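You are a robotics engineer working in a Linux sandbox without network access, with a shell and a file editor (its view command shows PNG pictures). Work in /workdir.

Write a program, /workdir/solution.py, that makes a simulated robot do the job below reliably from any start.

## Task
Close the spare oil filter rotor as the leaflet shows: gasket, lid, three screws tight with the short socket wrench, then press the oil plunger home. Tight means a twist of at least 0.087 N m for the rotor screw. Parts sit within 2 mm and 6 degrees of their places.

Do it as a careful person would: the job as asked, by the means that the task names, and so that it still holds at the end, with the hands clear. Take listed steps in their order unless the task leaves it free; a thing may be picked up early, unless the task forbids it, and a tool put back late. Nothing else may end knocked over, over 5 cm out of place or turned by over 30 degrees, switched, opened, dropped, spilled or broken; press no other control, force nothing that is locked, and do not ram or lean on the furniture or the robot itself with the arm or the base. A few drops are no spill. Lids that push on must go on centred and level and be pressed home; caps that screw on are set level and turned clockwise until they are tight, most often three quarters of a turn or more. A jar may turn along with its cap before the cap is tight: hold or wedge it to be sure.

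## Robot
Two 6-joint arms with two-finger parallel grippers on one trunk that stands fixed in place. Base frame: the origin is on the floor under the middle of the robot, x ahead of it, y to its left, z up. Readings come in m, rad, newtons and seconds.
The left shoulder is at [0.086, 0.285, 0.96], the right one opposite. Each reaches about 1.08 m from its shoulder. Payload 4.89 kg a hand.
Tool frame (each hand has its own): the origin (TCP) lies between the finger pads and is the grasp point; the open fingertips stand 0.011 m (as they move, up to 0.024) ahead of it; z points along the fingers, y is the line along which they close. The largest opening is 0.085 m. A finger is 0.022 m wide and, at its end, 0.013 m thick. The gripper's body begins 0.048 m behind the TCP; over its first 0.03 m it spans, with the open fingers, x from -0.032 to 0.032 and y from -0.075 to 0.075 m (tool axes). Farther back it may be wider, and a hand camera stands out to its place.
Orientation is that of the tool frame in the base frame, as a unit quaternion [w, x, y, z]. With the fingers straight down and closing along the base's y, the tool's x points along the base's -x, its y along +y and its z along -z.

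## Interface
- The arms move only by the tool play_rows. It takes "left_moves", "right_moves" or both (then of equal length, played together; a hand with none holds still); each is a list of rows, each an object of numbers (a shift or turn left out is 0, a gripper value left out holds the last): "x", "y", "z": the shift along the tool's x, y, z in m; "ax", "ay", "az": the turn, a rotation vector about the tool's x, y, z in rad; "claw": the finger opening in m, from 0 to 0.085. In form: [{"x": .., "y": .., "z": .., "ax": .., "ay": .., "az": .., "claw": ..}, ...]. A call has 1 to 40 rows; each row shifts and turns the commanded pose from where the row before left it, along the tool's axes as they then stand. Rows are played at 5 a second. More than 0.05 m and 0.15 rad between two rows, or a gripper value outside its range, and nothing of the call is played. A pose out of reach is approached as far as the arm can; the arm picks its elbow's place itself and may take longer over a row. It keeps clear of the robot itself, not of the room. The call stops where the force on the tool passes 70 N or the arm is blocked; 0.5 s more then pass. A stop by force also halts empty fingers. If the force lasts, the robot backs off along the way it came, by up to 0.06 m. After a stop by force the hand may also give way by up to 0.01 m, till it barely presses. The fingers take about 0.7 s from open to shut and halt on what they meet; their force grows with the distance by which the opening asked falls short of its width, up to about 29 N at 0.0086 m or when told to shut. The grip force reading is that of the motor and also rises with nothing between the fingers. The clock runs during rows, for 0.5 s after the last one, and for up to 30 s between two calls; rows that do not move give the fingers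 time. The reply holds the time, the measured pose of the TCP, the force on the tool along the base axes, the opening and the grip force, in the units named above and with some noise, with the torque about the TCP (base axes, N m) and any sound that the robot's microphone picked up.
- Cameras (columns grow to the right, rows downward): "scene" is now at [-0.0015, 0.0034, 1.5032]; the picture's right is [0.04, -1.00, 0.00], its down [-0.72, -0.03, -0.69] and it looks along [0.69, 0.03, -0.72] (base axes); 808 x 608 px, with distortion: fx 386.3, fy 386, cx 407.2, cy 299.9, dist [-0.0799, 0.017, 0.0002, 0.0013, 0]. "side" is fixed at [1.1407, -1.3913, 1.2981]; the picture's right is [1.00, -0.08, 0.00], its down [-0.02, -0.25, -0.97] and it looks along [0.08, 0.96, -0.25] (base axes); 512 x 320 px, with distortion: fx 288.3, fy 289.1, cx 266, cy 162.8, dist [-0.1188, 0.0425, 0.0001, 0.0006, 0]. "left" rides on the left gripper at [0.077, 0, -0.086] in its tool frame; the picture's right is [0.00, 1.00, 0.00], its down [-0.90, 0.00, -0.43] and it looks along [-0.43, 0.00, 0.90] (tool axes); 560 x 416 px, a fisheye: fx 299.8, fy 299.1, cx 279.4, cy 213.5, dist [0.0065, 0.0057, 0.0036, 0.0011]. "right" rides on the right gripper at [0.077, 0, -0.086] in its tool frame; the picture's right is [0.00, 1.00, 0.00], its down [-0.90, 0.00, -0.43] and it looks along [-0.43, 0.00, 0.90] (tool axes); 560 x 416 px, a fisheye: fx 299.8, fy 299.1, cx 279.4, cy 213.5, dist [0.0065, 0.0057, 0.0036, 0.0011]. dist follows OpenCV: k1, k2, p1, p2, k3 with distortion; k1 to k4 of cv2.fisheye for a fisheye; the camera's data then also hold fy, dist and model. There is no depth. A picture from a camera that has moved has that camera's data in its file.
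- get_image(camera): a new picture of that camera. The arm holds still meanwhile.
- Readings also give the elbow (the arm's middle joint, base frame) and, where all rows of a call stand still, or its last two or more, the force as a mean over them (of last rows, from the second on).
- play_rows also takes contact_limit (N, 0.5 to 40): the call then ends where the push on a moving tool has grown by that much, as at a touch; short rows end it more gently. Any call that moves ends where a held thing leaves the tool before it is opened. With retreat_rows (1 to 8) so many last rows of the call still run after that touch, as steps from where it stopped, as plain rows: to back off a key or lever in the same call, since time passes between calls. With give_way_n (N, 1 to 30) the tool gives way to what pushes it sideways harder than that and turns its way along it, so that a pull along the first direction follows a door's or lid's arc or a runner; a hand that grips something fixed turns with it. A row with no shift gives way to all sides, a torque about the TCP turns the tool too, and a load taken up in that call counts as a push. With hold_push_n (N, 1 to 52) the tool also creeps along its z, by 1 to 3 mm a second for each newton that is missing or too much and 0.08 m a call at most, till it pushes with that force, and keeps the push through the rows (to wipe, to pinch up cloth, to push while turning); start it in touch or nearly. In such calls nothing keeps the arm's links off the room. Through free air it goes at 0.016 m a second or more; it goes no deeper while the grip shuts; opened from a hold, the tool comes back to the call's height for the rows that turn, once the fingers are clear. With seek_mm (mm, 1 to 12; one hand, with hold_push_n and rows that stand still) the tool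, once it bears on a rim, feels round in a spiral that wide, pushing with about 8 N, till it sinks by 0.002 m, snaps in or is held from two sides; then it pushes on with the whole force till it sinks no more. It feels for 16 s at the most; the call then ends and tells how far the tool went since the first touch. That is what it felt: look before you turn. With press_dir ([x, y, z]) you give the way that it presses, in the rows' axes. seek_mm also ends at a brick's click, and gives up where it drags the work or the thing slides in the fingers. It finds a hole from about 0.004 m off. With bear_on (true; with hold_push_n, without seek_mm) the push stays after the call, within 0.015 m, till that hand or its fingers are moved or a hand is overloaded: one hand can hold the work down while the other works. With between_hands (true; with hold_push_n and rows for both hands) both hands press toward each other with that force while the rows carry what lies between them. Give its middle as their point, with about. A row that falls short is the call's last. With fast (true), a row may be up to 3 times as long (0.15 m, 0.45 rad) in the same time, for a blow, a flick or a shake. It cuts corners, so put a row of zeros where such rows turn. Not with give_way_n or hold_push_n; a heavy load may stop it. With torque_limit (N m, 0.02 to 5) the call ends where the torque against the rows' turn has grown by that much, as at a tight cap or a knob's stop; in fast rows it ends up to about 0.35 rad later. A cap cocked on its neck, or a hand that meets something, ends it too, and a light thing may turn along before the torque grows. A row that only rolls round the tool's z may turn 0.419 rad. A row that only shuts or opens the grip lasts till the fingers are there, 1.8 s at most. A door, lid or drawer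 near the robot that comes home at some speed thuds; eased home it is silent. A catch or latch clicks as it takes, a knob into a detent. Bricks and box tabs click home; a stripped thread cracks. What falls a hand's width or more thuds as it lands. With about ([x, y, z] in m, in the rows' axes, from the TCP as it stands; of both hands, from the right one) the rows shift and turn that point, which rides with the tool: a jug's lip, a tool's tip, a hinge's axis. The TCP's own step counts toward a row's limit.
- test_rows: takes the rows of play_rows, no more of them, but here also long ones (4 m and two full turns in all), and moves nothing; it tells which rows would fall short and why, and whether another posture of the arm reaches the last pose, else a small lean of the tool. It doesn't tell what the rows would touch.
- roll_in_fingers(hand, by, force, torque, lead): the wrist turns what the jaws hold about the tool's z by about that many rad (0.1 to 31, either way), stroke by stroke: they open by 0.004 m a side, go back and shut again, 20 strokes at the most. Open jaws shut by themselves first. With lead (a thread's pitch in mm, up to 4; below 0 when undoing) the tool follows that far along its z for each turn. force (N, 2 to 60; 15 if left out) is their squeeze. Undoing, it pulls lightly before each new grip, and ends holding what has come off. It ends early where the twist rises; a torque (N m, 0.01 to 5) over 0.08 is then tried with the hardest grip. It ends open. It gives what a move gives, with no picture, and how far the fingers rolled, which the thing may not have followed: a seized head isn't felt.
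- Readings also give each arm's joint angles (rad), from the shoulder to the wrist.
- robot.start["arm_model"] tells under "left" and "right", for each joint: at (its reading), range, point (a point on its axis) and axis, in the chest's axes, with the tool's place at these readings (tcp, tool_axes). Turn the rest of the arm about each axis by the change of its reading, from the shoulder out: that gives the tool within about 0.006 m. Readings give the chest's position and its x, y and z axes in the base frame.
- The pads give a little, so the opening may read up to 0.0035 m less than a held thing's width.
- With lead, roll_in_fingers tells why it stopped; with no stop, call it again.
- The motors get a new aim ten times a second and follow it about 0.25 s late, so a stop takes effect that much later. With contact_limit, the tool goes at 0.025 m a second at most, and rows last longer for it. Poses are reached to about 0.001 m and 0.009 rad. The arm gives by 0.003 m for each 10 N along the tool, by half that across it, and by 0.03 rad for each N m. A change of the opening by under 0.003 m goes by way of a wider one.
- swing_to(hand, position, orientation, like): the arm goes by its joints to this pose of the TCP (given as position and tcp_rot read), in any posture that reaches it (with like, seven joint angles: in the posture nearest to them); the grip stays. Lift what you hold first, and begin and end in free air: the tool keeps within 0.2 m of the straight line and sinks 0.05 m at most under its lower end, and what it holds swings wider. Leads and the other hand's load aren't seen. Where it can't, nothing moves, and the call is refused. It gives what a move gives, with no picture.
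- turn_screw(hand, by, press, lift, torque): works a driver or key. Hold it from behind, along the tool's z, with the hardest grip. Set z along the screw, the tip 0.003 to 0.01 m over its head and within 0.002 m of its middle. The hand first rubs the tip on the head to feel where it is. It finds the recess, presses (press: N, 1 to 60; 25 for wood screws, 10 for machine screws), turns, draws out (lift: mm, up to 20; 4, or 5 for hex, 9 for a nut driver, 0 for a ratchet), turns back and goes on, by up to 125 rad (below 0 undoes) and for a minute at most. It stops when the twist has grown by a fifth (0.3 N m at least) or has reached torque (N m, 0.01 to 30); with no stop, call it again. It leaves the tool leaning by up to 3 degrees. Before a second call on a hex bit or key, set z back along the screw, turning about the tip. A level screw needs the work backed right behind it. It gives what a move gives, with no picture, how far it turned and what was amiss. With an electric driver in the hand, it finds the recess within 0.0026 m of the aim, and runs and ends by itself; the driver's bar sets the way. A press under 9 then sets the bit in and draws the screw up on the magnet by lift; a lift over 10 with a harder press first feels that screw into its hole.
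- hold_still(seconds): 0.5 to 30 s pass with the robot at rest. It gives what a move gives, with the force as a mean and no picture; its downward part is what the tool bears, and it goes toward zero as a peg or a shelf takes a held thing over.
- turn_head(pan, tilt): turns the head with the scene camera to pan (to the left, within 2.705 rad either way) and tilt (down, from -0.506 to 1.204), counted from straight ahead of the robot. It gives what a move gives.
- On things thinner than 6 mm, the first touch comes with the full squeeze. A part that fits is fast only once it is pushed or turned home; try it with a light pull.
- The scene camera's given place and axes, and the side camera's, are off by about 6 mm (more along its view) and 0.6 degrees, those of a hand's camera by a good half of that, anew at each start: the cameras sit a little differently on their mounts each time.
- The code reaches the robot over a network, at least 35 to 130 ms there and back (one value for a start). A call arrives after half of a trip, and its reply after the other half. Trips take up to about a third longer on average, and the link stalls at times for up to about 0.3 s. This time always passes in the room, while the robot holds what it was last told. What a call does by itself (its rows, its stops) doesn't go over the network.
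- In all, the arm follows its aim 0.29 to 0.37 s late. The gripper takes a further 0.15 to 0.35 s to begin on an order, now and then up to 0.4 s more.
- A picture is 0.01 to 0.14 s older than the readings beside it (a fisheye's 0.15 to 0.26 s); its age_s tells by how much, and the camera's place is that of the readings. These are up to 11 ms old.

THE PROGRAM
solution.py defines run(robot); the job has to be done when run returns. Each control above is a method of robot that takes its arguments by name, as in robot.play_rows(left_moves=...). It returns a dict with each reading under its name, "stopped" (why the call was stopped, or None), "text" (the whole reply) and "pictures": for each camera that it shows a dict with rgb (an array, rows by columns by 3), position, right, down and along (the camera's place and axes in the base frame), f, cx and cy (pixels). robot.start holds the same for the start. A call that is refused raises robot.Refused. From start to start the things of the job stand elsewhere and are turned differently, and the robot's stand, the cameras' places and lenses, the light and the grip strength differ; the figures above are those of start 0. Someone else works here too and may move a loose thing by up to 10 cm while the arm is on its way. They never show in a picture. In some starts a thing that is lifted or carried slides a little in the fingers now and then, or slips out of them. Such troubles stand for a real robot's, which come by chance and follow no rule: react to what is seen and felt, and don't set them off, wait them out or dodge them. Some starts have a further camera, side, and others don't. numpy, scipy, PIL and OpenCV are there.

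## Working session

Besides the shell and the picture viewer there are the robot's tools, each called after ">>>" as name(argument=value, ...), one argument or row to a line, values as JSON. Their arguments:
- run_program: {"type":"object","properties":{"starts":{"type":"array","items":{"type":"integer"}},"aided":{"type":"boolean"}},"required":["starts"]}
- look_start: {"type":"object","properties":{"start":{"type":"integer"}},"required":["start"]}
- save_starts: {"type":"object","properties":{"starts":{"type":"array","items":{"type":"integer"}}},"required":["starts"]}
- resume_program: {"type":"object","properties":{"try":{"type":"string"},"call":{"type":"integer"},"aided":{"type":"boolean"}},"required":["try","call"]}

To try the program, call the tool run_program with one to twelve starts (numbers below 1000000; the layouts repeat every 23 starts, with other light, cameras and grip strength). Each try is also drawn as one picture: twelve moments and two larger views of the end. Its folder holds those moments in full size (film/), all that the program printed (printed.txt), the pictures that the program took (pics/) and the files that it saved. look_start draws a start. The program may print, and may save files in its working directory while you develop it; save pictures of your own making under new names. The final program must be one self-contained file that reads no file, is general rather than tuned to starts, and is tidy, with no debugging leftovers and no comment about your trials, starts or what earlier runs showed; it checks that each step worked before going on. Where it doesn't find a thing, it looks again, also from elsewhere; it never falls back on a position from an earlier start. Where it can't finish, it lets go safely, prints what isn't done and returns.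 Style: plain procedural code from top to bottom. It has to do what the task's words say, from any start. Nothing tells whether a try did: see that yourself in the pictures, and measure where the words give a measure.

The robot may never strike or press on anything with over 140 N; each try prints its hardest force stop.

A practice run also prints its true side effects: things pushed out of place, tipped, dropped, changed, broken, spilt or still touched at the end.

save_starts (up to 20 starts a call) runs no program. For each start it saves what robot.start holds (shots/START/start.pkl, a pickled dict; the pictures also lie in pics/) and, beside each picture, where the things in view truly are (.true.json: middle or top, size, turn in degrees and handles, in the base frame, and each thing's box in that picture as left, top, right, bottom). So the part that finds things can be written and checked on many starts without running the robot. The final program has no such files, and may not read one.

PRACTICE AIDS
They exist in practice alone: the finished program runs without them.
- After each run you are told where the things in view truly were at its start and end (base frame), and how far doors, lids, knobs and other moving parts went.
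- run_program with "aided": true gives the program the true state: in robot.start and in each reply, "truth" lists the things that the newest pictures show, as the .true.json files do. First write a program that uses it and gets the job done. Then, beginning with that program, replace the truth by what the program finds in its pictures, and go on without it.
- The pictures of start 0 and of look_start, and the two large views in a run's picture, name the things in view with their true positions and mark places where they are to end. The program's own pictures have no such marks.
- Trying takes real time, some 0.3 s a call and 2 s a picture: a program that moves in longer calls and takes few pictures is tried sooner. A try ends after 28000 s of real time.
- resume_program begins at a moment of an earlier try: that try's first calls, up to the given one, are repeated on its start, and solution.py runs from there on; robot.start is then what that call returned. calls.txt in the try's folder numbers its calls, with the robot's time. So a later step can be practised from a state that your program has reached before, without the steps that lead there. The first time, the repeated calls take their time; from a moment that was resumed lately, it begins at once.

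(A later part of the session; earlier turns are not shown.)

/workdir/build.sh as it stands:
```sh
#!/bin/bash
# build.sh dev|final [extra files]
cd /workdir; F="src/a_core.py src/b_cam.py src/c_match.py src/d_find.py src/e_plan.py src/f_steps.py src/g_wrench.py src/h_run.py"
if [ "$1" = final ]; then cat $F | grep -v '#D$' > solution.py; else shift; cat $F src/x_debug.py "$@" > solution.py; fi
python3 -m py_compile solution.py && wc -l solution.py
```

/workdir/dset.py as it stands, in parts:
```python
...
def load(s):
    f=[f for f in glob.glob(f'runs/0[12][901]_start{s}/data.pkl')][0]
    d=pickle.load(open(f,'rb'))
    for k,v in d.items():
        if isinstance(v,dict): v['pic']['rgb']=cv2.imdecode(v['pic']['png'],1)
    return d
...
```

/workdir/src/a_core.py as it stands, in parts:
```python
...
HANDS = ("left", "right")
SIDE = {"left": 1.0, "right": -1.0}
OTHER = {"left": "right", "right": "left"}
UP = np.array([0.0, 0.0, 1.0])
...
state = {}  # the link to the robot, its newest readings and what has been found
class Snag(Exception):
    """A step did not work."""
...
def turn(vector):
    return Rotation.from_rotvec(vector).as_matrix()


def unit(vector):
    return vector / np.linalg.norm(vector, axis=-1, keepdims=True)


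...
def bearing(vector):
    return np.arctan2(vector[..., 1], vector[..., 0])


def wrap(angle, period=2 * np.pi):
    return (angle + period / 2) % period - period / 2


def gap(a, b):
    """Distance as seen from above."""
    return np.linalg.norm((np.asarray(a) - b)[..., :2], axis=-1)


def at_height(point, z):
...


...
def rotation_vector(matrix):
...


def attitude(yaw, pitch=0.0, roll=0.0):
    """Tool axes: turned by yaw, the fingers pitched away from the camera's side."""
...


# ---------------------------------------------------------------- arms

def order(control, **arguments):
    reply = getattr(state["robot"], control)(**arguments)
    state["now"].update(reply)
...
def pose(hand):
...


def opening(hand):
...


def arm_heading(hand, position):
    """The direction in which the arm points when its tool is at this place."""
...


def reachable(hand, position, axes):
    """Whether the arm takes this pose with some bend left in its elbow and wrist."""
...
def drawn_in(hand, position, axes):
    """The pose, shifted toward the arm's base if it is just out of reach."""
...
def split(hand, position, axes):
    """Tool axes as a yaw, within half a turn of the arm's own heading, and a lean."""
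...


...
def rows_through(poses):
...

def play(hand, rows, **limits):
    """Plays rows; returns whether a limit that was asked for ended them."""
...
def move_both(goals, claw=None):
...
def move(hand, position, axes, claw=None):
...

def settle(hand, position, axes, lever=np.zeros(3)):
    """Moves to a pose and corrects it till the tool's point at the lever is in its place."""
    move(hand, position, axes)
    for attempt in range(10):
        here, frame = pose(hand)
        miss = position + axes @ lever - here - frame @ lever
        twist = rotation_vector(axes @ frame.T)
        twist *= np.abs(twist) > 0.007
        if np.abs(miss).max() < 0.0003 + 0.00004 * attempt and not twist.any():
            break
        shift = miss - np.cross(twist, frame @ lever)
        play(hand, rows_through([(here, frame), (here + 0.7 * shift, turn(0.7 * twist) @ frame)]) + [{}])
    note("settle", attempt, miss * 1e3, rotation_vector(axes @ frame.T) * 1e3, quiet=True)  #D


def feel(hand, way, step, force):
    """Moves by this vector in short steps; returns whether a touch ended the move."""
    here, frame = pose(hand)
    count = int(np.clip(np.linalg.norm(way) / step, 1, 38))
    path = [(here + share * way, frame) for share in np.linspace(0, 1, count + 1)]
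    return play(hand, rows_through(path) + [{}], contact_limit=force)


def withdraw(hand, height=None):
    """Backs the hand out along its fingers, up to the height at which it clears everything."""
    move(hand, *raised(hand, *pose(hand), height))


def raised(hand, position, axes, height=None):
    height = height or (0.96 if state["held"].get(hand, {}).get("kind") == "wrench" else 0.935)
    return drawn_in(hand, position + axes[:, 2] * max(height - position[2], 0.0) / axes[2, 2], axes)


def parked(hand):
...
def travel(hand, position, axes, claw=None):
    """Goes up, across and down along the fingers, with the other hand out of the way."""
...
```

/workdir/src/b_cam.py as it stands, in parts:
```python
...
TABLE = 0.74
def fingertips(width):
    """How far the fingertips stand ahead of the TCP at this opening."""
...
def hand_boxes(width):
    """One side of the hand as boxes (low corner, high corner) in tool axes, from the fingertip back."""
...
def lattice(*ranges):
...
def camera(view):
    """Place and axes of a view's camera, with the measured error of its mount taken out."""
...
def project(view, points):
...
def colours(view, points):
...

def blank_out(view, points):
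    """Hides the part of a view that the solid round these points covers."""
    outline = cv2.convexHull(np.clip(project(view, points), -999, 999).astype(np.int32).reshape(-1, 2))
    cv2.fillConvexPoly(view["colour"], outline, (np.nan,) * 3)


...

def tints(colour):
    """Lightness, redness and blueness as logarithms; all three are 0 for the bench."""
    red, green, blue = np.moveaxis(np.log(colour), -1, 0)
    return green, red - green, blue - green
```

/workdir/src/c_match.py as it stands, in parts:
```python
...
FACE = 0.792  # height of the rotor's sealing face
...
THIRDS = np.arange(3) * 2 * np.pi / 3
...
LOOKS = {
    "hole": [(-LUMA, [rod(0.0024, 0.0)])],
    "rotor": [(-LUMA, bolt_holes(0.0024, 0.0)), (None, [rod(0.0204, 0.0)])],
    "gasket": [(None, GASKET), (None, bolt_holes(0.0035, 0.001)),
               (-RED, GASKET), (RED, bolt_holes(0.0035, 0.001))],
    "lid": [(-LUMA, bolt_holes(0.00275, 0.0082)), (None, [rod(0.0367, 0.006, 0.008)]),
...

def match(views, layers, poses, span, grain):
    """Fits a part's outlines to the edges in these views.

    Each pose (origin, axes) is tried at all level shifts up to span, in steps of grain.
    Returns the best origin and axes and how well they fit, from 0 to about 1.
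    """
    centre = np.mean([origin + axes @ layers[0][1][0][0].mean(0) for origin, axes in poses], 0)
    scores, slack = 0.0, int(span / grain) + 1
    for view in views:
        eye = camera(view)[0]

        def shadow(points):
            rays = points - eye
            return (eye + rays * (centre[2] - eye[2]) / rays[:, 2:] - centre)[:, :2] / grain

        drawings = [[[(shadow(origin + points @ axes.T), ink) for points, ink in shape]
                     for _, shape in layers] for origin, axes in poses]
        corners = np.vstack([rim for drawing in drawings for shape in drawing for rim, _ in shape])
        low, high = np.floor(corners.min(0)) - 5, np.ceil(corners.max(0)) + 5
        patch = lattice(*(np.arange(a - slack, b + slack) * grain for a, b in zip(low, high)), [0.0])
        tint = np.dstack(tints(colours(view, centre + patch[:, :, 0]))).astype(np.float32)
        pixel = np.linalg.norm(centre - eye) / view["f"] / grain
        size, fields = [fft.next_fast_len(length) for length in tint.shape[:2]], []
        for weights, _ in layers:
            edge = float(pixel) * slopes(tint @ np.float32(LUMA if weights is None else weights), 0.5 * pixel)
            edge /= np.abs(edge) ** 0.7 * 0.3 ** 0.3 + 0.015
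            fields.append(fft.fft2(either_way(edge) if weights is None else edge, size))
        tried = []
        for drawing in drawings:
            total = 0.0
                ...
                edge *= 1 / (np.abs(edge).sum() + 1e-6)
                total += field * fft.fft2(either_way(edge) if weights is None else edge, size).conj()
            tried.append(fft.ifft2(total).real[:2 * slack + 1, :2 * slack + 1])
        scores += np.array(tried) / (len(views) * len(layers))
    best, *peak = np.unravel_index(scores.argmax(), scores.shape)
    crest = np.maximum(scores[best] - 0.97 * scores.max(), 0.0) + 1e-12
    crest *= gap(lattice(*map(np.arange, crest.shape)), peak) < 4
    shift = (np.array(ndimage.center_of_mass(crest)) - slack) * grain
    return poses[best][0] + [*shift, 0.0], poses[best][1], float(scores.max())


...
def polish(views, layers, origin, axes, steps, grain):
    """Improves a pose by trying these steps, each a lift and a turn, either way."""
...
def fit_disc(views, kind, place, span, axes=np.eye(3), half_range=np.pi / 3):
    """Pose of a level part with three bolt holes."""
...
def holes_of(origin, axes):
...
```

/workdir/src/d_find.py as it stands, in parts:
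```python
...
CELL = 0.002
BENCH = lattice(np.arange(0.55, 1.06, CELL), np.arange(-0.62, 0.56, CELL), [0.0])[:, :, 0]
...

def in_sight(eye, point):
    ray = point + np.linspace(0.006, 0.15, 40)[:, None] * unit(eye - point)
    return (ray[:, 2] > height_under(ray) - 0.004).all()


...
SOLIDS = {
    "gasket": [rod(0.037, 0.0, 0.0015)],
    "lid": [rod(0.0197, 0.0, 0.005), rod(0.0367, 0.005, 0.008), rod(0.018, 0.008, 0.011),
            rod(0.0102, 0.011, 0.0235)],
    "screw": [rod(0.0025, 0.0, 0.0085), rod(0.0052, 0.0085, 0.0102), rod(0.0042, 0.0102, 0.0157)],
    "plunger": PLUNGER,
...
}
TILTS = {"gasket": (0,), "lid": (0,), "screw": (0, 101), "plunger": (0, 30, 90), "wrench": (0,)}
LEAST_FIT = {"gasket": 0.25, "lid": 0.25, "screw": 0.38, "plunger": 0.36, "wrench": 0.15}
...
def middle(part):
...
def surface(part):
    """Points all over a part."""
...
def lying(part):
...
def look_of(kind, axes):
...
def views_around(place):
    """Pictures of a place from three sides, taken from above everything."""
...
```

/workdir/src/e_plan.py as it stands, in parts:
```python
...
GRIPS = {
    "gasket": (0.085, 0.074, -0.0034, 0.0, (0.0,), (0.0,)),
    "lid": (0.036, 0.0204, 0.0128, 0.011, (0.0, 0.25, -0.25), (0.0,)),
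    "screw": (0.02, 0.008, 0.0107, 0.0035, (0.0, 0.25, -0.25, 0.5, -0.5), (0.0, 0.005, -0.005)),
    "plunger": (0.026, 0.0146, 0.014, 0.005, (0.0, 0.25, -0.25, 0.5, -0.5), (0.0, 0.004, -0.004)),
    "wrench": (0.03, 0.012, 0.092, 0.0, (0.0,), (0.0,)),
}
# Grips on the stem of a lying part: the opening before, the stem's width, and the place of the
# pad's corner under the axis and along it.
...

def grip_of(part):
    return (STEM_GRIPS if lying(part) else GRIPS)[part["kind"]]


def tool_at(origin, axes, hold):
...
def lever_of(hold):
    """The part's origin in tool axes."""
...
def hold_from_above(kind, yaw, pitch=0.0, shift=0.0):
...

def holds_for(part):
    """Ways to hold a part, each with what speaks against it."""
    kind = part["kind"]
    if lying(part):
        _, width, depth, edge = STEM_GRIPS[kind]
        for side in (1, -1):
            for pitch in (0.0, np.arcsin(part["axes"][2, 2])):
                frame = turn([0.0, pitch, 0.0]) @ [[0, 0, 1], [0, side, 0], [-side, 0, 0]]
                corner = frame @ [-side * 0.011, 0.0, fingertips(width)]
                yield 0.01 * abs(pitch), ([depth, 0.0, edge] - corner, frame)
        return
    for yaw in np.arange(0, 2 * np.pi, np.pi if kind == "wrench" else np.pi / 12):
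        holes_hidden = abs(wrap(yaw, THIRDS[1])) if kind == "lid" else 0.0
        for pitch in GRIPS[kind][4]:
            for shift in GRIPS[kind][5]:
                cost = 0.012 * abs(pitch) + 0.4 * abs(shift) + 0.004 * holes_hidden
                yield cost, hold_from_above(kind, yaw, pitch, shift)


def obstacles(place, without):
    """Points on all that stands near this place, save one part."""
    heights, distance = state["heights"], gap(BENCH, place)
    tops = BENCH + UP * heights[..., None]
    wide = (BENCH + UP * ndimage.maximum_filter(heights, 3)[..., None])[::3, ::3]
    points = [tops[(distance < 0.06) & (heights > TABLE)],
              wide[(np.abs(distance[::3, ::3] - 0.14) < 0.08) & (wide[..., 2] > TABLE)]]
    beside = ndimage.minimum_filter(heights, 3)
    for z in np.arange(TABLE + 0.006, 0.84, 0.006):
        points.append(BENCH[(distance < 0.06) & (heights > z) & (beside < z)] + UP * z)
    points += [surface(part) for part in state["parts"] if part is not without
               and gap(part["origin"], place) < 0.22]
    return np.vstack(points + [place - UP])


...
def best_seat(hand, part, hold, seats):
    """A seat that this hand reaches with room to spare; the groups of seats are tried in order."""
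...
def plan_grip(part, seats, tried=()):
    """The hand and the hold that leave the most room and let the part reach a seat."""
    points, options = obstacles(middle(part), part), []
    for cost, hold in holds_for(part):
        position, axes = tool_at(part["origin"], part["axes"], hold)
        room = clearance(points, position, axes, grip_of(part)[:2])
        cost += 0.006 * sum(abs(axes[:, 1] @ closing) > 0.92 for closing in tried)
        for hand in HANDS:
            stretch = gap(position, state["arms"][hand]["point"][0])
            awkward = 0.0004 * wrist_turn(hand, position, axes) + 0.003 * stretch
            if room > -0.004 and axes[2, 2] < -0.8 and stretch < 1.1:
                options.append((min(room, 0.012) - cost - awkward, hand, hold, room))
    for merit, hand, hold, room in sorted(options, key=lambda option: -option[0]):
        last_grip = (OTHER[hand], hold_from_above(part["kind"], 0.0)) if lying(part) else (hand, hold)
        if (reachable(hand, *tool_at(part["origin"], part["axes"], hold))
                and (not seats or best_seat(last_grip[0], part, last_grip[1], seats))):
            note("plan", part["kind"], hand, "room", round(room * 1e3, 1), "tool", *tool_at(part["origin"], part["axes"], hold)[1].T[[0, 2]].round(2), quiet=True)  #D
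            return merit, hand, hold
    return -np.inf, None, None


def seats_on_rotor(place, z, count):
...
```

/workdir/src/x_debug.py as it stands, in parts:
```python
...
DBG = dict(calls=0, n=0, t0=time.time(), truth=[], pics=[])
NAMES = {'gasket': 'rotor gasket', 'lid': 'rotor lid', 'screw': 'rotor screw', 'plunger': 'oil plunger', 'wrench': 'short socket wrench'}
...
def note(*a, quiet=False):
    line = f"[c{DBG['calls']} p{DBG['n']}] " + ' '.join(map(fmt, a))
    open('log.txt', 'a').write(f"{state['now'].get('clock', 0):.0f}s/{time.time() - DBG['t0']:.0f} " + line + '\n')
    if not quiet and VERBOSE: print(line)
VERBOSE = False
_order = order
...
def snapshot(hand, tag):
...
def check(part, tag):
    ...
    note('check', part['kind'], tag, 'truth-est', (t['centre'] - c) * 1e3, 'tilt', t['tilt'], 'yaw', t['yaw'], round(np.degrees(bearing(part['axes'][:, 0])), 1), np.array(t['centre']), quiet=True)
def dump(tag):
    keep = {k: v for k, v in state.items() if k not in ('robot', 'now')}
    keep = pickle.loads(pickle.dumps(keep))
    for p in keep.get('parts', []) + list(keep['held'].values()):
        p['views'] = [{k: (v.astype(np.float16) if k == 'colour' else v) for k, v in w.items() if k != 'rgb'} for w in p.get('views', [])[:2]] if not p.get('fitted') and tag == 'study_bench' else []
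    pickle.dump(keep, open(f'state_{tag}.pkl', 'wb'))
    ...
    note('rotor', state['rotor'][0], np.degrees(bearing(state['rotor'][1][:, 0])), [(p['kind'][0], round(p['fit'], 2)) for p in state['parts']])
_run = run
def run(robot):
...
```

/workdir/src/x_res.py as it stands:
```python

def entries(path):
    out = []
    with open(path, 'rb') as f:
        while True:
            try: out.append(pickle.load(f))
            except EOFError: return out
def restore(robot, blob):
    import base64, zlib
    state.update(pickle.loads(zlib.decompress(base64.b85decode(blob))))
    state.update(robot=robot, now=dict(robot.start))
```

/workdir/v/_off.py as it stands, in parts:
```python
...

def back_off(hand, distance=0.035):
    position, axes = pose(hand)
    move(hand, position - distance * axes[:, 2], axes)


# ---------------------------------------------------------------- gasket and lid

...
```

```bash
cd /workdir && cp -r src v/src_023 && python3 - <<'EOF'
import re
def sub(path, old, new, count=1):
    s=open(path).read(); assert old in s, (path, old[:60]); open(path,'w').write(s.replace(old,new,count))
# core
s=open('src/a_core.py').read()
a=s.index('def settle('); b=s.index('def feel(')
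s=s[:a]+'''def settle(hand, position, axes, lever=np.zeros(3), tolerance=0.0005):
    """Moves to a pose and corrects it till the tool's point at the lever is in its place."""
    move(hand, position, axes)
    for trim in range(4):
        here, frame = pose(hand)
        miss = position + axes @ lever - here - frame @ lever
        if np.all(np.abs(miss @ axes) < np.add(tolerance, 0.0001 * trim)):
            break
        play(hand, rows_through([(here, frame), (here + 0.7 * miss, frame)]))
    note("settle", trim, miss * 1e3, rotation_vector(axes @ frame.T) * 1e3, quiet=True)  #D


'''+s[b:]
s=s.replace('''

# ---------------------------------------------------------------- arms
''','''

def tilted(hand, yaw):
    """Tool axes with the fingers pointing half down and half toward the other hand."""
    return turn([-SIDE[hand] * np.pi / 4, 0.0, 0.0]) @ attitude(yaw)


# ---------------------------------------------------------------- arms
''')
s=s.replace('''def raised(hand, position, axes, height=None):
    height = height or (0.96 if''','''def raised(hand, position, axes):
    height = (0.96 if''').replace('''(0.96 if state["held"].get(hand, {}).get("kind") == "wrench" else 0.935)''','''0.96 if state["held"].get(hand, {}).get("kind") == "wrench" else 0.935''')
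s=s.replace('def withdraw(hand, height=None):','def withdraw(hand):').replace('*pose(hand), height))','*pose(hand)))')
s=s.replace('''def raised(hand''','''def back_off(hand, distance=0.035):
    position, axes = pose(hand)
    move(hand, position - distance * axes[:, 2], axes)


def raised(hand''')
open('src/a_core.py','w').write(s)
# cameras
s=open('src/b_cam.py').read()
a=s.index('def blank_out('); b=s.index('def tints(')
s=s[:a]+'''def blank_out(view, hand):
    """Hides the part of a view that this hand's fingers cover."""
    position, axes = pose(hand)
    margin = 0.001 if state["mount"][hand].any() else 0.004
    for box in hand_boxes(opening(hand))[:4]:
        corners = lattice(*(box + [[-margin], [margin]]).T).reshape(-1, 3)
        for side in (1, -1):
            outline = np.clip(project(view, position + (corners * [1, side, 1]) @ axes.T), -999, 999)
            cv2.fillConvexPoly(view["colour"], cv2.convexHull(outline.astype(np.int32)), (np.nan,) * 3)


def look(hand):
    """A picture from this hand: its own fingers are blanked and the bench's colour is 1, 1, 1."""
    view = dict(order("get_image", camera=hand)["pictures"][hand], hand=hand)
    left, _, right = np.linalg.svd(np.stack([view["right"], view["down"], view["along"]], 1))
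    view.update(frame=left @ right, colour=view["rgb"].astype(np.float32) + 4.0)
    blank_out(view, hand)
    bench = lattice(np.arange(0.63, 0.86, 0.005), np.arange(-0.45, 0.42, 0.005), [TABLE])[:, :, 0]
    view["colour"] /= np.nanmedian(colours(view, bench), (0, 1))
    return view


'''+s[b:]
open('src/b_cam.py','w').write(s)
# match
f='src/c_match.py'
sub(f,'def match(views, layers, poses, span, grain):','def match(views, layers, poses, span, grain, plane=np.eye(3)):')
sub(f,'Each pose (origin, axes) is tried at all level shifts up to span, in steps of grain.','Each pose (origin, axes) is tried at all shifts in the plane up to span, in steps of grain.')
sub(f,'''        eye = camera(view)[0]

        def shadow(points):
            rays = points - eye
            return (eye + rays * (centre[2] - eye[2]) / rays[:, 2:] - centre)[:, :2] / grain
''','''        eye = (camera(view)[0] - centre) @ plane

        def shadow(points):
            rays = (points - centre) @ plane - eye
            return (eye - rays * eye[2] / rays[:, 2:])[:, :2] / grain
''')
sub(f,'centre + patch[:, :, 0])','centre + patch[:, :, 0] @ plane.T)')
sub(f,'np.linalg.norm(centre - eye) / view','np.linalg.norm(eye) / view')
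sub(f,'poses[best][0] + [*shift, 0.0], poses','poses[best][0] + plane @ [*shift, 0.0], poses')
f='src/d_find.py'
sub(f,'"screw": (0, 101),','"screw": (0, 70, 101),')
sub(f,'''def in_sight(''','''def free_spot():
    """The place near the rotor with the most bare bench round it."""
    offset = BENCH - state["rotor"][0]
    bare = (state["heights"] == TABLE) & (np.abs(offset[..., 0] + 0.01) < 0.12)
    for part in state["parts"]:
        bare &= gap(BENCH, middle(part)) > 0.012
    room = ndimage.distance_transform_edt(bare) * CELL - 0.15 * np.abs(offset[..., 1])
    return at_height(BENCH.reshape(-1, 3)[np.where(bare, room, -1.0).argmax()], TABLE)


def in_sight(''')
# planning
f='src/e_plan.py'
s=open(f).read()
a=s.index('# Grips on the stem'); b=s.index('def grip_of')
s=s[:a]+'''# Grips on the stem of a lying part: the opening before, the stem's width, the place of the pads' edge
# along the axis, and how far the ledge next to that edge reaches.
STEM_GRIPS = {
    "screw": (0.016, 0.005, 0.0073, 0.0046),
    "plunger": (0.02, 0.009, 0.0088, 0.0058),
    "wrench": (0.026, 0.008, 0.07, 0.0),
}


'''+s[b:]
a=s.index('def holds_for'); b=s.index('def obstacles')
s=s[:a]+'''def stem_holds(part):
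    """Ways to hold a lying part that leave its head free for the other hand."""
    _, width, edge, ledge = STEM_GRIPS[part["kind"]]
    origin, axes = part["origin"], part["axes"]
    way, rise = unit(at_height(axes[:, 2], 0.0)), axes[2, 2]
    corner = origin + edge * axes[:, 2] - ledge * abs(rise) * way
    corner[2] = max(corner[2] - 0.004, surface(part)[:, 2].min() + 0.001)
    for side in (1, -1) if rise < 0.2 else (1,):
        frame = attitude(bearing(side * way))
        position = corner - 0.011 * way + fingertips(width) * UP
        yield 0.0, ((position - origin) @ axes, axes.T @ frame)


def holds_for(part):
    """Ways to hold a part, each with what speaks against it."""
    kind = part["kind"]
    if lying(part):
        yield from stem_holds(part)
        return
    lift = UP * max(TABLE - part["origin"][2] - GRIPS[kind][2], 0.0)
    for yaw in np.arange(0, 2 * np.pi, np.pi if kind == "wrench" else np.pi / 12):
        holes_hidden = abs(wrap(yaw, THIRDS[1])) if kind == "lid" else 0.0
        for pitch in GRIPS[kind][4]:
            for shift in GRIPS[kind][5]:
                position, frame = hold_from_above(kind, yaw, pitch, shift)
                yield 0.012 * abs(pitch) + 0.4 * abs(shift) + 0.004 * holes_hidden, (position + lift, frame)


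'''+s[b:]
s=s.replace('if room > -0.004 and','if room > -0.002 and')
open(f,'w').write(s)
EOF
cat > src/f_steps.py <<'EOF'


# ---------------------------------------------------------------- picking up

def forget(part):
    state["parts"] = [other for other in state["parts"] if other is not part]
    state["last seen"][part["kind"]] = middle(part)


def fitted(kind):
    return [part for part in state["parts"] if part["kind"] == kind and part.get("fitted")]


def loose(kind):
    """The known parts of a kind that are not fitted yet; looks for one if there is none."""
    parts = [part for part in state["parts"] if part["kind"] == kind and not part.get("fitted")]
    return parts or [search(kind, state["last seen"].get(kind))]


def still_there(part, view):
    """Checks a part's place in a close picture and makes it more exact."""
    kind, origin, axes = part["kind"], part["origin"], part["axes"]
    layers = LOOKS["wrench hub"] if kind == "wrench" and not lying(part) else look_of(kind, axes)
    seen, _, fit = match([view], layers, [(origin, axes)], 0.005, 0.0003)
    note("still_there", kind, (seen - origin)[:2] * 1e3, round(fit, 2), quiet=True)  #D
    if fit < 0.75 * LEAST_FIT[kind] or gap(seen, origin) > 0.0025:
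        return False
    spin = 0.04 if lying(part) else 0.0 if kind in STEM_GRIPS else 0.005
    steps = [(0.0, spin * UP)] if spin else []
    part["origin"], part["axes"], _ = polish([view] + part["views"][:2], layers, origin, axes, steps, 0.0003)
    return True


def pose_in(hand):
    """The pose of the part that a hand holds."""
    (position, frame), hold = pose(hand), state["held"][hand]["hold"]
    return position + frame @ lever_of(hold), frame @ hold[1].T


def note_pose(hand, origin, axes):
    position, frame = pose(hand)
    state["held"][hand]["hold"] = (position - origin) @ axes, axes.T @ frame


def holding(hand):
    return hand in state["held"] and opening(hand) > state["held"][hand]["grip"][1] - 0.003


def grasp(hand, part, hold, grip):
    """Closes in on a part along the fingers and shuts them; returns whether they hold it."""
    wide, width = grip[:2]
    position, axes = tool_at(part["origin"], part["axes"], hold)
    move(hand, position - 0.024 * axes[:, 2], axes)
    if feel(hand, position - 0.001 * axes[:, 2] - pose(hand)[0], 0.002, 4.0):
        note("blocked", part["kind"], (pose(hand)[0] - position) * 1e3)  #D
        return False
    settle(hand, position, axes, tolerance=(0.0006, 0.0008, 0.0003))
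    play(hand, [{"claw": width - 0.005 if part["kind"] == "gasket" else 0.0}])
    note("shut", part["kind"], round(opening(hand) * 1e3, 1), (pose(hand)[0] - position) @ axes * 1e3)  #D
    if not -0.003 < opening(hand) - width < 0.0018:
        play(hand, [{"claw": wide}])
        return False
    shift = (pose(hand)[0] - position) @ axes * [1, 0, 1]
    state["held"][hand] = dict(kind=part["kind"], hold=(hold[0] + hold[1] @ shift, hold[1]), grip=grip)
    return True


def let_go(hand):
    """Opens the fingers; returns the part, which is taken to stay where it is."""
    origin, axes = pose_in(hand)
    held = state["held"].pop(hand)
    state["last seen"][held["kind"]] = origin
    play(hand, [{"claw": held["grip"][0]}])
    return dict(kind=held["kind"], origin=origin, axes=axes)


def pick_up(kind, seats):
    """Takes a part of this kind so that it can go to one of the seats; returns the hand."""
    tried = []
    for _ in range(8):
        for hand in state["held"]:
            return hand_over(hand) if state["held"][hand]["grip"] is not GRIPS[kind] else hand
        plans = [(*plan_grip(part, seats, tried), part) for part in loose(kind)]
        _, hand, hold, part = max(plans, key=lambda plan: plan[0])
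        if hand is None:
            raise Snag(f"the {kind} is out of reach")
        position, axes = tool_at(part["origin"], part["axes"], hold)
        travel(hand, position - 0.03 * axes[:, 2], axes, claw=grip_of(part)[0])
        seen = still_there(part, look(hand))
        check(part, "before")  #D
        forget(part)
        if seen and grasp(hand, part, hold, grip_of(part)):
            if kind == "wrench" and not lying(part):
                state["block"] = part["origin"], part["axes"]
            withdraw(hand)
        else:
            tried += [axes[:, 1]] * seen
            search(kind, middle(part))
    raise Snag(f"the {kind} could not be picked up")


def inspect(hand):
    """The other hand's camera measures from two sides how a part really sits in the fingers."""
    observer, held = OTHER[hand], state["held"][hand]
    spot, plane = at_height(free_spot(), 0.92), tilted(observer, 0.0)
    centre = middle(dict(held, origin=np.zeros(3), axes=np.eye(3)))
    lever = (centre - held["hold"][0]) @ held["hold"][1]
    post = spot - plane @ [0.06, 0.0, 0.05 + centre[2]], plane
    outline = [(None, SOLIDS[held["kind"]])]
    travel(hand, spot - tilted(hand, 0.0) @ lever, tilted(hand, 0.0))
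    for yaw, slack, span in ((0.0, 0.6, 0.015), (-SIDE[hand] * np.pi / 2, 0.06, 0.002)):
        move_both({hand: (spot - tilted(hand, yaw) @ lever, tilted(hand, yaw)), observer: post}, claw=0.0)
        view = look(observer)
        blank_out(view, hand)
        origin, axes = pose_in(hand)
        pivot = pose(hand)[0] + 0.02 * pose(hand)[1][:, 2]
        for share, grain in ((1.0, 0.0005), (0.15, 0.0003), (0.03, 0.0002)):
            turns = turn(np.linspace(-slack, slack, 15)[:, None] * share * plane[:, 2])
            poses = [(pivot + each @ (origin - pivot), each @ axes) for each in turns]
            origin, axes, fit = match([view], outline, poses, max(span * share, 0.001), grain, plane)
        note("inspect", held["kind"], (origin - pose_in(hand)[0]) @ pose(hand)[1] * 1e3, np.degrees(rotation_vector(axes @ pose_in(hand)[1].T) @ pose(hand)[1]), round(fit, 2))  #D
        if not holding(hand):
            raise Snag(f"the {held['kind']} has left the fingers")
        note_pose(hand, origin, axes)
        check(dict(kind=held["kind"], origin=origin, axes=axes), "inspected")  #D
    back_off(observer, 0.08)


def hand_over(giver):
    """Stands up a part that was picked up lying: the other hand takes it by its head."""
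    taker, kind = OTHER[giver], state["held"][giver]["kind"]
    inspect(giver)
    frame = max((tilted(giver, yaw) for yaw in (np.pi / 2, -np.pi / 2)),
                key=lambda frame: frame[2] @ state["held"][giver]["hold"][1][2])
    move(giver, pose(giver)[0], frame)
    origin, axes = pose_in(giver)
    hold = max((hold_from_above(kind, yaw) for yaw in (0.0, np.pi)),
               key=lambda hold: axes @ hold[1][:, 0] @ (frame[:, 2] - [0.5, 0.0, 0.0]))
    move(taker, *tool_at(origin + 0.07 * axes[:, 2], axes, hold), claw=GRIPS[kind][0])
    if not grasp(taker, dict(kind=kind, origin=origin, axes=axes), hold, GRIPS[kind]):
        back_off(taker, 0.07)
        raise Snag(f"the {kind} was not passed on")
    let_go(giver)
    back_off(giver, 0.08)
    note("handed over", opening(taker))  #D
    return taker


# ---------------------------------------------------------------- setting down

OFFSETS = lattice(*[np.arange(-0.003, 0.0031, 0.00025)] * 2, [0.0])[:, :, 0]


def carry(hand, seats, height):
    """Brings the held part to this height over the best of the seats; returns that seat."""
    held = state["held"][hand]
    seat = best_seat(hand, held, held["hold"], seats)
    if seat is None:
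        raise Snag(f"the {held['kind']} cannot be brought to its place")
    travel(hand, *tool_at(seat[0] + height * UP, seat[1], held["hold"]))
    if not holding(hand):
        raise Snag(f"the {held['kind']} has left the fingers")
    if held["kind"] in ("gasket", "lid"):
        measure_disc_in(hand)
    return seat


def measure_disc_in(hand):
    """Measures how the gasket or the lid is shifted and turned in the fingers."""
    kind, (origin, axes) = state["held"][hand]["kind"], pose_in(hand)
    found, turned, fit = fit_disc([look(hand)], kind, origin, 0.008, axes, 0.3)
    note("in hand", kind, (found - origin) @ pose(hand)[1] * 1e3, np.degrees(rotation_vector(turned @ axes.T)[2]), round(fit, 3))  #D
    check(dict(kind=kind, origin=found, axes=turned), "in hand")  #D
    if fit > LEAST_FIT[kind]:
        note_pose(hand, found, turned)


def aim(hand, origin, axes):
    """Brings the held part exactly to this pose."""
    hold = state["held"][hand]["hold"]
    settle(hand, *tool_at(origin, axes, hold), lever_of(hold), (0.0005, 0.0005, 0.001))


def lower(hand, height, force=2.5):
    """Lowers the held part till it touches or its foot is at this height; returns the foot's height."""
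    feel(hand, UP * (height - pose_in(hand)[0][2]), 0.001, force)
    return pose_in(hand)[0][2]


def feel_in(hand, seat, depth):
    """Seeks a hole of this depth by light touches; returns whether the held part went in."""
    mouth, start = seat[0][2] + depth, pose_in(hand)[0]
    height, odds = start[2], np.exp(-(gap(OFFSETS, 0.0) / 0.0013) ** 2)
    for _ in range(6):
        offset = OFFSETS.reshape(-1, 3)[ndimage.gaussian_filter(odds, 2).argmax()]
        aim(hand, at_height(seat[0] + offset, height), seat[1])
        reached = lower(hand, max(seat[0][2] - 0.002, mouth - 0.01))
        note("touch", state["held"][hand]["kind"], offset[:2] * 1e3, (pose_in(hand)[0] - seat[0]) * 1e3)  #D
        if reached < mouth - 0.002:
            return True
        if reached > mouth + 0.0012:
            break
        odds *= 1 - 0.9 * (gap(seat[0] + OFFSETS, pose_in(hand)[0]) < 0.0007)
        height = reached + 0.003
    position, axes = pose(hand)
    move(hand, at_height(position, position[2] + 0.02), axes)
    return False


def insert(hand, seats, depth):
    """Puts the held part into one of the seats, a hole of this depth; returns that seat."""
    for _ in range(3):
        seat = carry(hand, seats, depth + 0.018)
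        if feel_in(hand, seat, depth):
            return seat
        inspect(hand)
    raise Snag(f"the {state['held'][hand]['kind']} did not go into its hole")


def release(hand, seat):
    """Lets go of a part in its seat; returns the part with a picture of it."""
    part = dict(let_go(hand), origin=seat[0], axes=seat[1])
    back_off(hand)
    return dict(part, views=[look(hand)])


def record(part):
    state["parts"].append(dict(part, fitted=True))
    check(part, "set")  #D


# ---------------------------------------------------------------- gasket and lid

def line_up(hand, part, top):
    """Checks a laid gasket or lid, and slides it under the fingertips till its holes are in line."""
    kind, origin, axes = part["kind"], part["origin"], part["axes"]
    views = part["views"]
    for _ in range(4):
        found, turned, fit = fit_disc(views, kind, origin, 0.012, axes)
        shift, angle = origin - found, rotation_vector(axes @ turned.T)[2]
        note("laid", kind, -shift[:2] * 1e3, round(-np.degrees(angle), 2), round(fit, 2))  #D
        check(dict(kind=kind, origin=found, axes=turned), "laid")  #D
        if fit < LEAST_FIT[kind]:
            break
        if gap(found, origin) < 0.0018 and abs(angle) < 0.028:
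            return record(part)
        frame = attitude(split(hand, *pose(hand))[0])
        move(hand, at_height(found, top + fingertips(0.044) + 0.012), frame, claw=0.044)
        feel(hand, -0.016 * UP, 0.001, 2.5)
        here = pose(hand)[0]
        path = [(here + share * shift, turn(share * angle * UP) @ frame) for share in np.linspace(0, 1, 9)]
        play(hand, [{}] * 3 + rows_through(path) + [{}], hold_push_n=5)
        back_off(hand)
        views = [look(hand)]
    raise Snag(f"the {kind} does not lie in its place")


def fit_gasket():
    seats = [seats_on_rotor(state["rotor"][0], FACE + 0.0065, 3)]
    hand = pick_up("gasket", seats)
    origin, axes = carry(hand, seats, 0.018)
    aim(hand, origin + 0.01 * UP, axes)
    aim(hand, at_height(origin, lower(hand, origin[2])), axes)
    line_up(hand, release(hand, (state["rotor"][0], axes)), FACE + 0.0015)


def fit_lid():
    seats = [seats_on_rotor(state["rotor"][0], FACE - 0.004, 3)]
    hand = pick_up("lid", seats)
    line_up(hand, release(hand, insert(hand, seats, 0.004)), FACE + 0.0045)


# ---------------------------------------------------------------- screws and plunger

def empty_holes():
    """The bolt holes without a screw, the farthest first."""
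    holes = sorted(holes_of(*state["rotor"]), key=lambda hole: -hole[0])
    return [hole for hole in holes if all(gap(hole, screw["origin"]) > 0.01 for screw in fitted("screw"))]


def note_screw_in(hole, views):
    """Records the screw in this hole, if the views show one."""
    origin, axes, fit = match(views, LOOKS["screw"], [(hole, np.eye(3))], 0.003, 0.0003)
    bare = match(views, LOOKS["hole"], [(hole + 0.0045 * UP, np.eye(3))], 0.002, 0.0003)[2]
    note("in hole?", (origin - hole)[:2] * 1e3, round(fit, 2), round(bare, 2))  #D
    if fit > 0.75 * LEAST_FIT["screw"] and fit > bare and gap(origin, hole) < 0.002:
        record(dict(kind="screw", origin=hole, axes=axes))


def fit_screws():
    if "screw" in state["last seen"] and not state["held"]:
        views = views_around(state["rotor"][0])
        for hole in empty_holes():
            note_screw_in(hole, views)
    while empty_holes():
        seats = [seats_on_rotor(hole, FACE, 24) for hole in empty_holes()]
        hand = pick_up("screw", seats)
        screw = release(hand, insert(hand, seats, 0.0047))
        note_screw_in(screw["origin"], screw["views"])
        if len(empty_holes()) == len(seats):
            raise Snag("a screw does not stand in its hole")
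        note("screw done")  #D


def fit_plunger():
    seats = [seats_on_rotor(state["rotor"][0], FACE + 0.01, 24)]
    hand = pick_up("plunger", seats)
    seat = insert(hand, seats, 0.01)
    lower(hand, seat[0][2] - 0.002, 8.0)
    note("plunger down", (pose_in(hand)[0] - seat[0]) * 1e3)  #D
    plunger = release(hand, seat)
    top = seat[0] + 0.022 * UP
    move(hand, top + (fingertips(0.0) + 0.015) * UP, attitude(split(hand, *pose(hand))[0]), claw=0.0)
    touched = feel(hand, -0.019 * UP, 0.002, 4.0)
    if touched:
        play(hand, [{}] * 8, hold_push_n=20)
    proud = pose(hand)[0][2] - fingertips(0.0) - top[2]
    note("plunger pressed", touched, proud * 1e3)  #D
    back_off(hand)
    snapshot(hand, "plunger set")  #D
    if not touched or abs(proud) > 0.002:
        raise Snag("the plunger is not home")
    record(plunger)
EOF
cat > src/g_wrench.py <<'EOF'


# ---------------------------------------------------------------- the wrench

STROKE = np.radians(300)  # five flats of the screw's head
TIGHT = 0.15  # N m; well above the 0.087 asked for, as the reading is noisy


def twist(hand):
    """The torque with which the screw resists a clockwise turn."""
    return float(state["now"][hand + "_wrist_torque"] @ pose_in(hand)[1][:, 2])


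def steady_twist(hand):
    readings = []
    for _ in range(4):
        order("hold_still", seconds=0.5)
        readings.append(twist(hand))
    return np.mean(readings)


def spin(hand, angle, **limits):
    """Turns the held wrench clockwise about its own axis while pressing it on the screw."""
    (origin, axes), hold = pose_in(hand), state["held"][hand]["hold"]
    turns = np.linspace(0.0, -angle, int(abs(angle) / 0.145) + 2)
    rows = rows_through([tool_at(origin, axes @ turn(UP * each), hold) for each in turns])
    return play(hand, rows + [{}], hold_push_n=6, **limits)


def stance(hand, top):
    """The wrench's axes at the start of a stroke; it leans only if the arm would not reach."""
    hold = state["held"][hand]["hold"]
    upright = turn(UP * (arm_heading(hand, top) + STROKE / 2 - bearing(-hold[1][:, 0])))
    inward = unit(at_height(state["arms"][hand]["point"][0] - top, 0.0))
    for lean in np.arange(0.0, 0.16, 0.008):
        axes = turn(lean * np.cross(UP, inward)) @ upright
        if all(reachable(hand, *tool_at(top + 0.009 * UP, axes @ turn(-UP * STROKE * share), hold))
               for share in (0.0, 0.5, 1.0)):
            return axes
    raise Snag("a screw is out of the wrench's reach")


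def wind_back(hand, axes):
    """Lifts the socket off the screw and rolls the wrist back to the start of a stroke."""
    position, frame = pose(hand)
    angle = split(hand, position, axes @ state["held"][hand]["hold"][1])[0] - split(hand, position, frame)[0]
    count = int(abs(angle) / 0.41) + 1
    play(hand, [{"z": -0.006}] * 2 + [{}] + [{"az": float(-angle / count)}] * count)


def draw_tight(hand):
    """Turns on in small steps, as far as the wrist allows; returns whether the screw is tight."""
    tight = False
    for _ in range(10):
        if tight or split(hand, *pose(hand))[0] - arm_heading(hand, pose(hand)[0]) < -2.75:
            break
        spin(hand, 0.14)
        first = twist(hand)  #D
        tight = twist(hand) > TIGHT - 0.02 and steady_twist(hand) > TIGHT
        note("torque", round(first, 2), round(twist(hand), 2), state["now"][hand + "_joint angles"][6], tight, quiet=True)  #D
    for _ in range(4):
        spin(hand, -0.07)
        if twist(hand) < 0.06:
            break
    return tight


def run_down(hand, screw):
    """Turns one screw stroke by stroke; returns whether it got tight."""
    top = screw["origin"] + 0.0157 * UP
    axes = stance(hand, top)
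    travel(hand, *drawn_in(hand, *tool_at(top + 0.02 * UP, axes, state["held"][hand]["hold"])))
    tight = False
    for _ in range(10):
        aim(hand, top + 0.008 * axes[:, 2], axes)
        play(hand, [{}] * 5, hold_push_n=6)
        height = pose_in(hand)[0][2] - top[2]
        if not -0.011 < height < 0.003:
            note("wrench height", (pose_in(hand)[0] - top) * 1e3)  #D
            break
        tight = spin(hand, STROKE, torque_limit=0.15) and draw_tight(hand)
        note("stroke", round(height * 1e3, 1), (pose_in(hand)[0] - top) * 1e3, np.array(state["now"][hand + "_wrist_torque"]), tight, quiet=True)  #D
        if tight:
            break
        wind_back(hand, axes)
    back_off(hand, 0.015)
    return tight


def tighten_screws():
    hand = pick_up("wrench", [])
    inspect(hand)
    for screw in fitted("screw"):
        for _ in range(5):
            screw["tight"] = screw.get("tight") or run_down(hand, screw)
            if screw["tight"]:
                break
            inspect(hand)
        else:
            raise Snag("a screw did not get tight")


def put_wrench_back():
    origin, axes = state["block"]
    hand = pick_up("wrench", [])
    seat = insert(hand, [[(origin, axes), (origin, turn(UP * np.pi) @ axes)]], 0.036)
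    feel(hand, UP * (origin[2] - 0.002 - pose_in(hand)[0][2]), 0.002, 8.0)
    note("wrench back", (pose_in(hand)[0] - origin) * 1e3)  #D
    if pose_in(hand)[0][2] > origin[2] + 0.018:
        raise Snag("the wrench did not go into its block")
    wrench = release(hand, seat)
    hub, _, fit = match(wrench["views"], LOOKS["wrench hub"], [seat], 0.008, 0.0003)
    note("hub", (hub - origin) * 1e3, fit)  #D
    if fit < LEAST_FIT["wrench"]:
        raise Snag("the wrench does not stand in its block")
    record(wrench)
EOF
cat > src/h_run.py <<'EOF'


# ---------------------------------------------------------------- the job

STEPS = (
    (study_bench, "finding the rotor and its parts"),
    (fit_gasket, "laying the gasket"),
    (fit_lid, "fitting the lid"),
    (fit_screws, "setting the screws in"),
    (tighten_screws, "tightening the screws"),
    (put_wrench_back, "putting the wrench back"),
    (fit_plunger, "pressing the plunger home"),
)


def recover():
    """Takes stock after a snag: a part that has left the fingers will be looked for again."""
    order("hold_still", seconds=1.0)
    for hand in HANDS:
        if hand in state["held"] and not holding(hand):
            let_go(hand)
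        if hand not in state["held"]:
            play(hand, [{"claw": min(opening(hand) + 0.006, 0.085)}])
        withdraw(hand)


def attempt(step, count):
    """Runs a step, and again after each snag; returns whether it worked."""
    for index in range(count):
        try:
            if index:
                recover()
            dump(step.__name__)  #D
            step()
            note("done", step.__name__)  #D
            return True
        except (Snag, state["robot"].Refused) as snag:
            print("Snag:", snag)
            note("SNAG", step.__name__, str(snag)[:90])  #D
    return False


def clear_away():
    """Sets down on the bench whatever is still held, and takes both hands away."""
    for hand in [hand for hand in HANDS if holding(hand)]:
        axes = attitude(0.0, 0.9 * (state["held"][hand]["grip"] is GRIPS["wrench"]))
        travel(hand, at_height(free_spot(), 0.9), axes)
        feel(hand, -0.14 * UP, 0.004, 4.0)
        let_go(hand)
    for hand in HANDS:
        withdraw(hand)
    move_both({hand: parked(hand) for hand in HANDS})


def run(robot):
    state.update(robot=robot, now=dict(robot.start), arms=robot.start["arm_model"], held={},
                 mount={hand: np.zeros(6) for hand in HANDS})
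    state["last seen"] = {}
    for index, (step, _) in enumerate(STEPS):
        if not attempt(step, 5):
            print("Not done:", ", ".join(words for _, words in STEPS[index:]))
            break
    else:
        print("The rotor is closed.")
    attempt(clear_away, 3)
EOF
python3 - <<'EOF'
s=open('/workdir/src/x_debug.py').read()
a=s.index('def dump(tag)'); b=s.index('_run = run')
s=s[:a]+'''_look = look
def look(hand):
    view = _look(hand); view['index'] = DBG['n'] - 1 + DBG.get('base', 0); return view
def dump(tag):
    import zlib
    keep = {k: v for k, v in state.items() if k not in ('robot', 'now', 'parts')}
    keep['parts'] = [dict(p, views=[v['index'] for v in p.get('views', [])[:2]]) for p in state.get('parts', [])]
    keep['chest'] = state['now']['chest position']
    open(f"state_{DBG['calls']:04d}_{tag}.z", 'wb').write(zlib.compress(pickle.dumps(keep)))
    if tag == 'fit_gasket': note('rotor', state['rotor'][0], np.degrees(bearing(state['rotor'][1][:, 0])), [(p['kind'][0], round(p['fit'], 2)) for p in state['parts']])
_search = search
def search(kind, near=None):
    try: part = _search(kind, near)
    except Snag:
        note('truth', [(np.array(t['centre']), t['tilt'], t['yaw']) for t in DBG['truth'] if t['name'] == NAMES[kind]]); raise
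    check(part, 'found'); return part
'''+s[b:]
s=s.replace("if not quiet and VERBOSE: print(line)\nVERBOSE = False","if not quiet and VERBOSE: _print(line)\nVERBOSE = False\n_print = print\ndef print(*a):\n    if a[0] != 'Snag:': _print(*a)")
open('/workdir/src/x_debug.py','w').write(s)
open('/workdir/src/x_res.py','w').write('''

def entries(path):
    out = []
    with open(path, 'rb') as f:
        while True:
            try: out.append(pickle.load(f))
            except EOFError: return out
class Replay:
    def get_image(self, camera):
        v = self.v; p, R = v['pose']; q = Rotation.from_matrix(R).as_quat(); h = v['hand']
        return {'pictures': {h: dict(v['pic'], rgb=cv2.imdecode(v['pic']['png'], 1))}, h + '_position': p, h + '_tcp_rot': [q[3], *q[:3]], h + '_gripper_width': v['opening']}
def restore(robot, folder, call):
    """State as dumped at this call of an earlier try."""
    import zlib, glob
    global order
    state.update(pickle.loads(zlib.decompress(open(glob.glob(f'/workdir/runs/{folder}/state_{call:04d}_*.z')[0], 'rb').read())))
    E = entries(f'/workdir/runs/{folder}/pics.pkl'); keep, order = order, _order
    state.update(robot=Replay(), now={})
    for p in state['parts']:
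        views = []
        for i in p['views']:
            if i < len(E): state['robot'].v = E[i]; views.append(dict(_look(E[i]['hand']), index=i))
        p['views'] = views
    for held in state['held'].values():
        held['grip'] = GRIPS[held['kind']] if held['grip'] == GRIPS[held['kind']] else STEM_GRIPS[held['kind']]
    order = keep; DBG['calls'] = call; DBG['base'] = 10000
    state.update(robot=robot, now=dict(robot.start)); state['now'].setdefault('chest position', state['chest'])
def go_on(first):
    names = [s.__name__ for s, _ in STEPS]
    for step, words in STEPS[names.index(first):]:
        if not attempt(step, 5): print('Not done:', words); break
    attempt(clear_away, 3)
''')
EOF
./build.sh dev; cat t17.py | head -30
```

```text
1502 solution.py
from off import *
np.set_printoptions(precision=3,suppress=True,linewidth=200)
g=build('a_core','b_cam','c_match','d_find','e_plan'); 
LOG=[]
g['note']=lambda *a,**k: LOG.append(a)
globals().update({k:v for k,v in g.items() if not k.startswith('__')})
ST={**pickle.load(open('v/study0.pkl','rb')),**pickle.load(open('v/study1.pkl','rb'))}
for s in range(23):
    setup(g,s); state.update(ST[s],held={}); t=time.time(); out=[s]; o=state['rotor'][0]
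    def go(part,seats):
        LOG.clear(); m,h,hold=plan_grip(part,seats)
        if h is None: out.append(part['kind'][0]+'-NONE'); return
        R=part['axes']@hold[1]; lev=lever_of(hold)
        seat=best_seat(h,part,hold,seats) if seats else None
        out.append(f"{part['kind'][0]}{h[0].upper()}{LOG[-1][4]:.0f}"+(f"p{np.degrees(np.arcsin(-R[2,0])):.0f}" if abs(R[2,0])>0.05 else '')+(f"y{np.degrees(bearing(-R[:,0])):.0f}" if part['kind']=='gasket' else ''))
        if seat: part.update(origin=seat[0],axes=seat[1],fitted=True)
    P=lambda k:[p for p in state['parts'] if p['kind']==k]
    go(P('gasket')[0],[seats_on_rotor(o,FACE+0.0065,3)]); P('gasket')[0]['origin']=o
    go(P('lid')[0],[seats_on_rotor(o,FACE-0.004,3)])
    for p in P('screw'):
        taken=[q['origin'] for q in P('screw') if q.get('fitted')]
        holes=[h for h in holes_of(*state['rotor']) if all(gap(h,q)>0.01 for q in taken)]
        go(p,[seats_on_rotor(h,FACE,24) for h in sorted(holes,key=lambda h:-h[0])])
    go(P('wrench')[0],[]); go(P('plunger')[0],[seats_on_rotor(o,FACE+0.01,24)])
    print(*out,round(time.time()-t,1))
s=12; d=dset.load(s); print([p['origin'] for p in pickle.load(open('v/study0.pkl','rb'))[12]['parts']],[t['centre'] for t in truth(d,'rotor screw')])
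```

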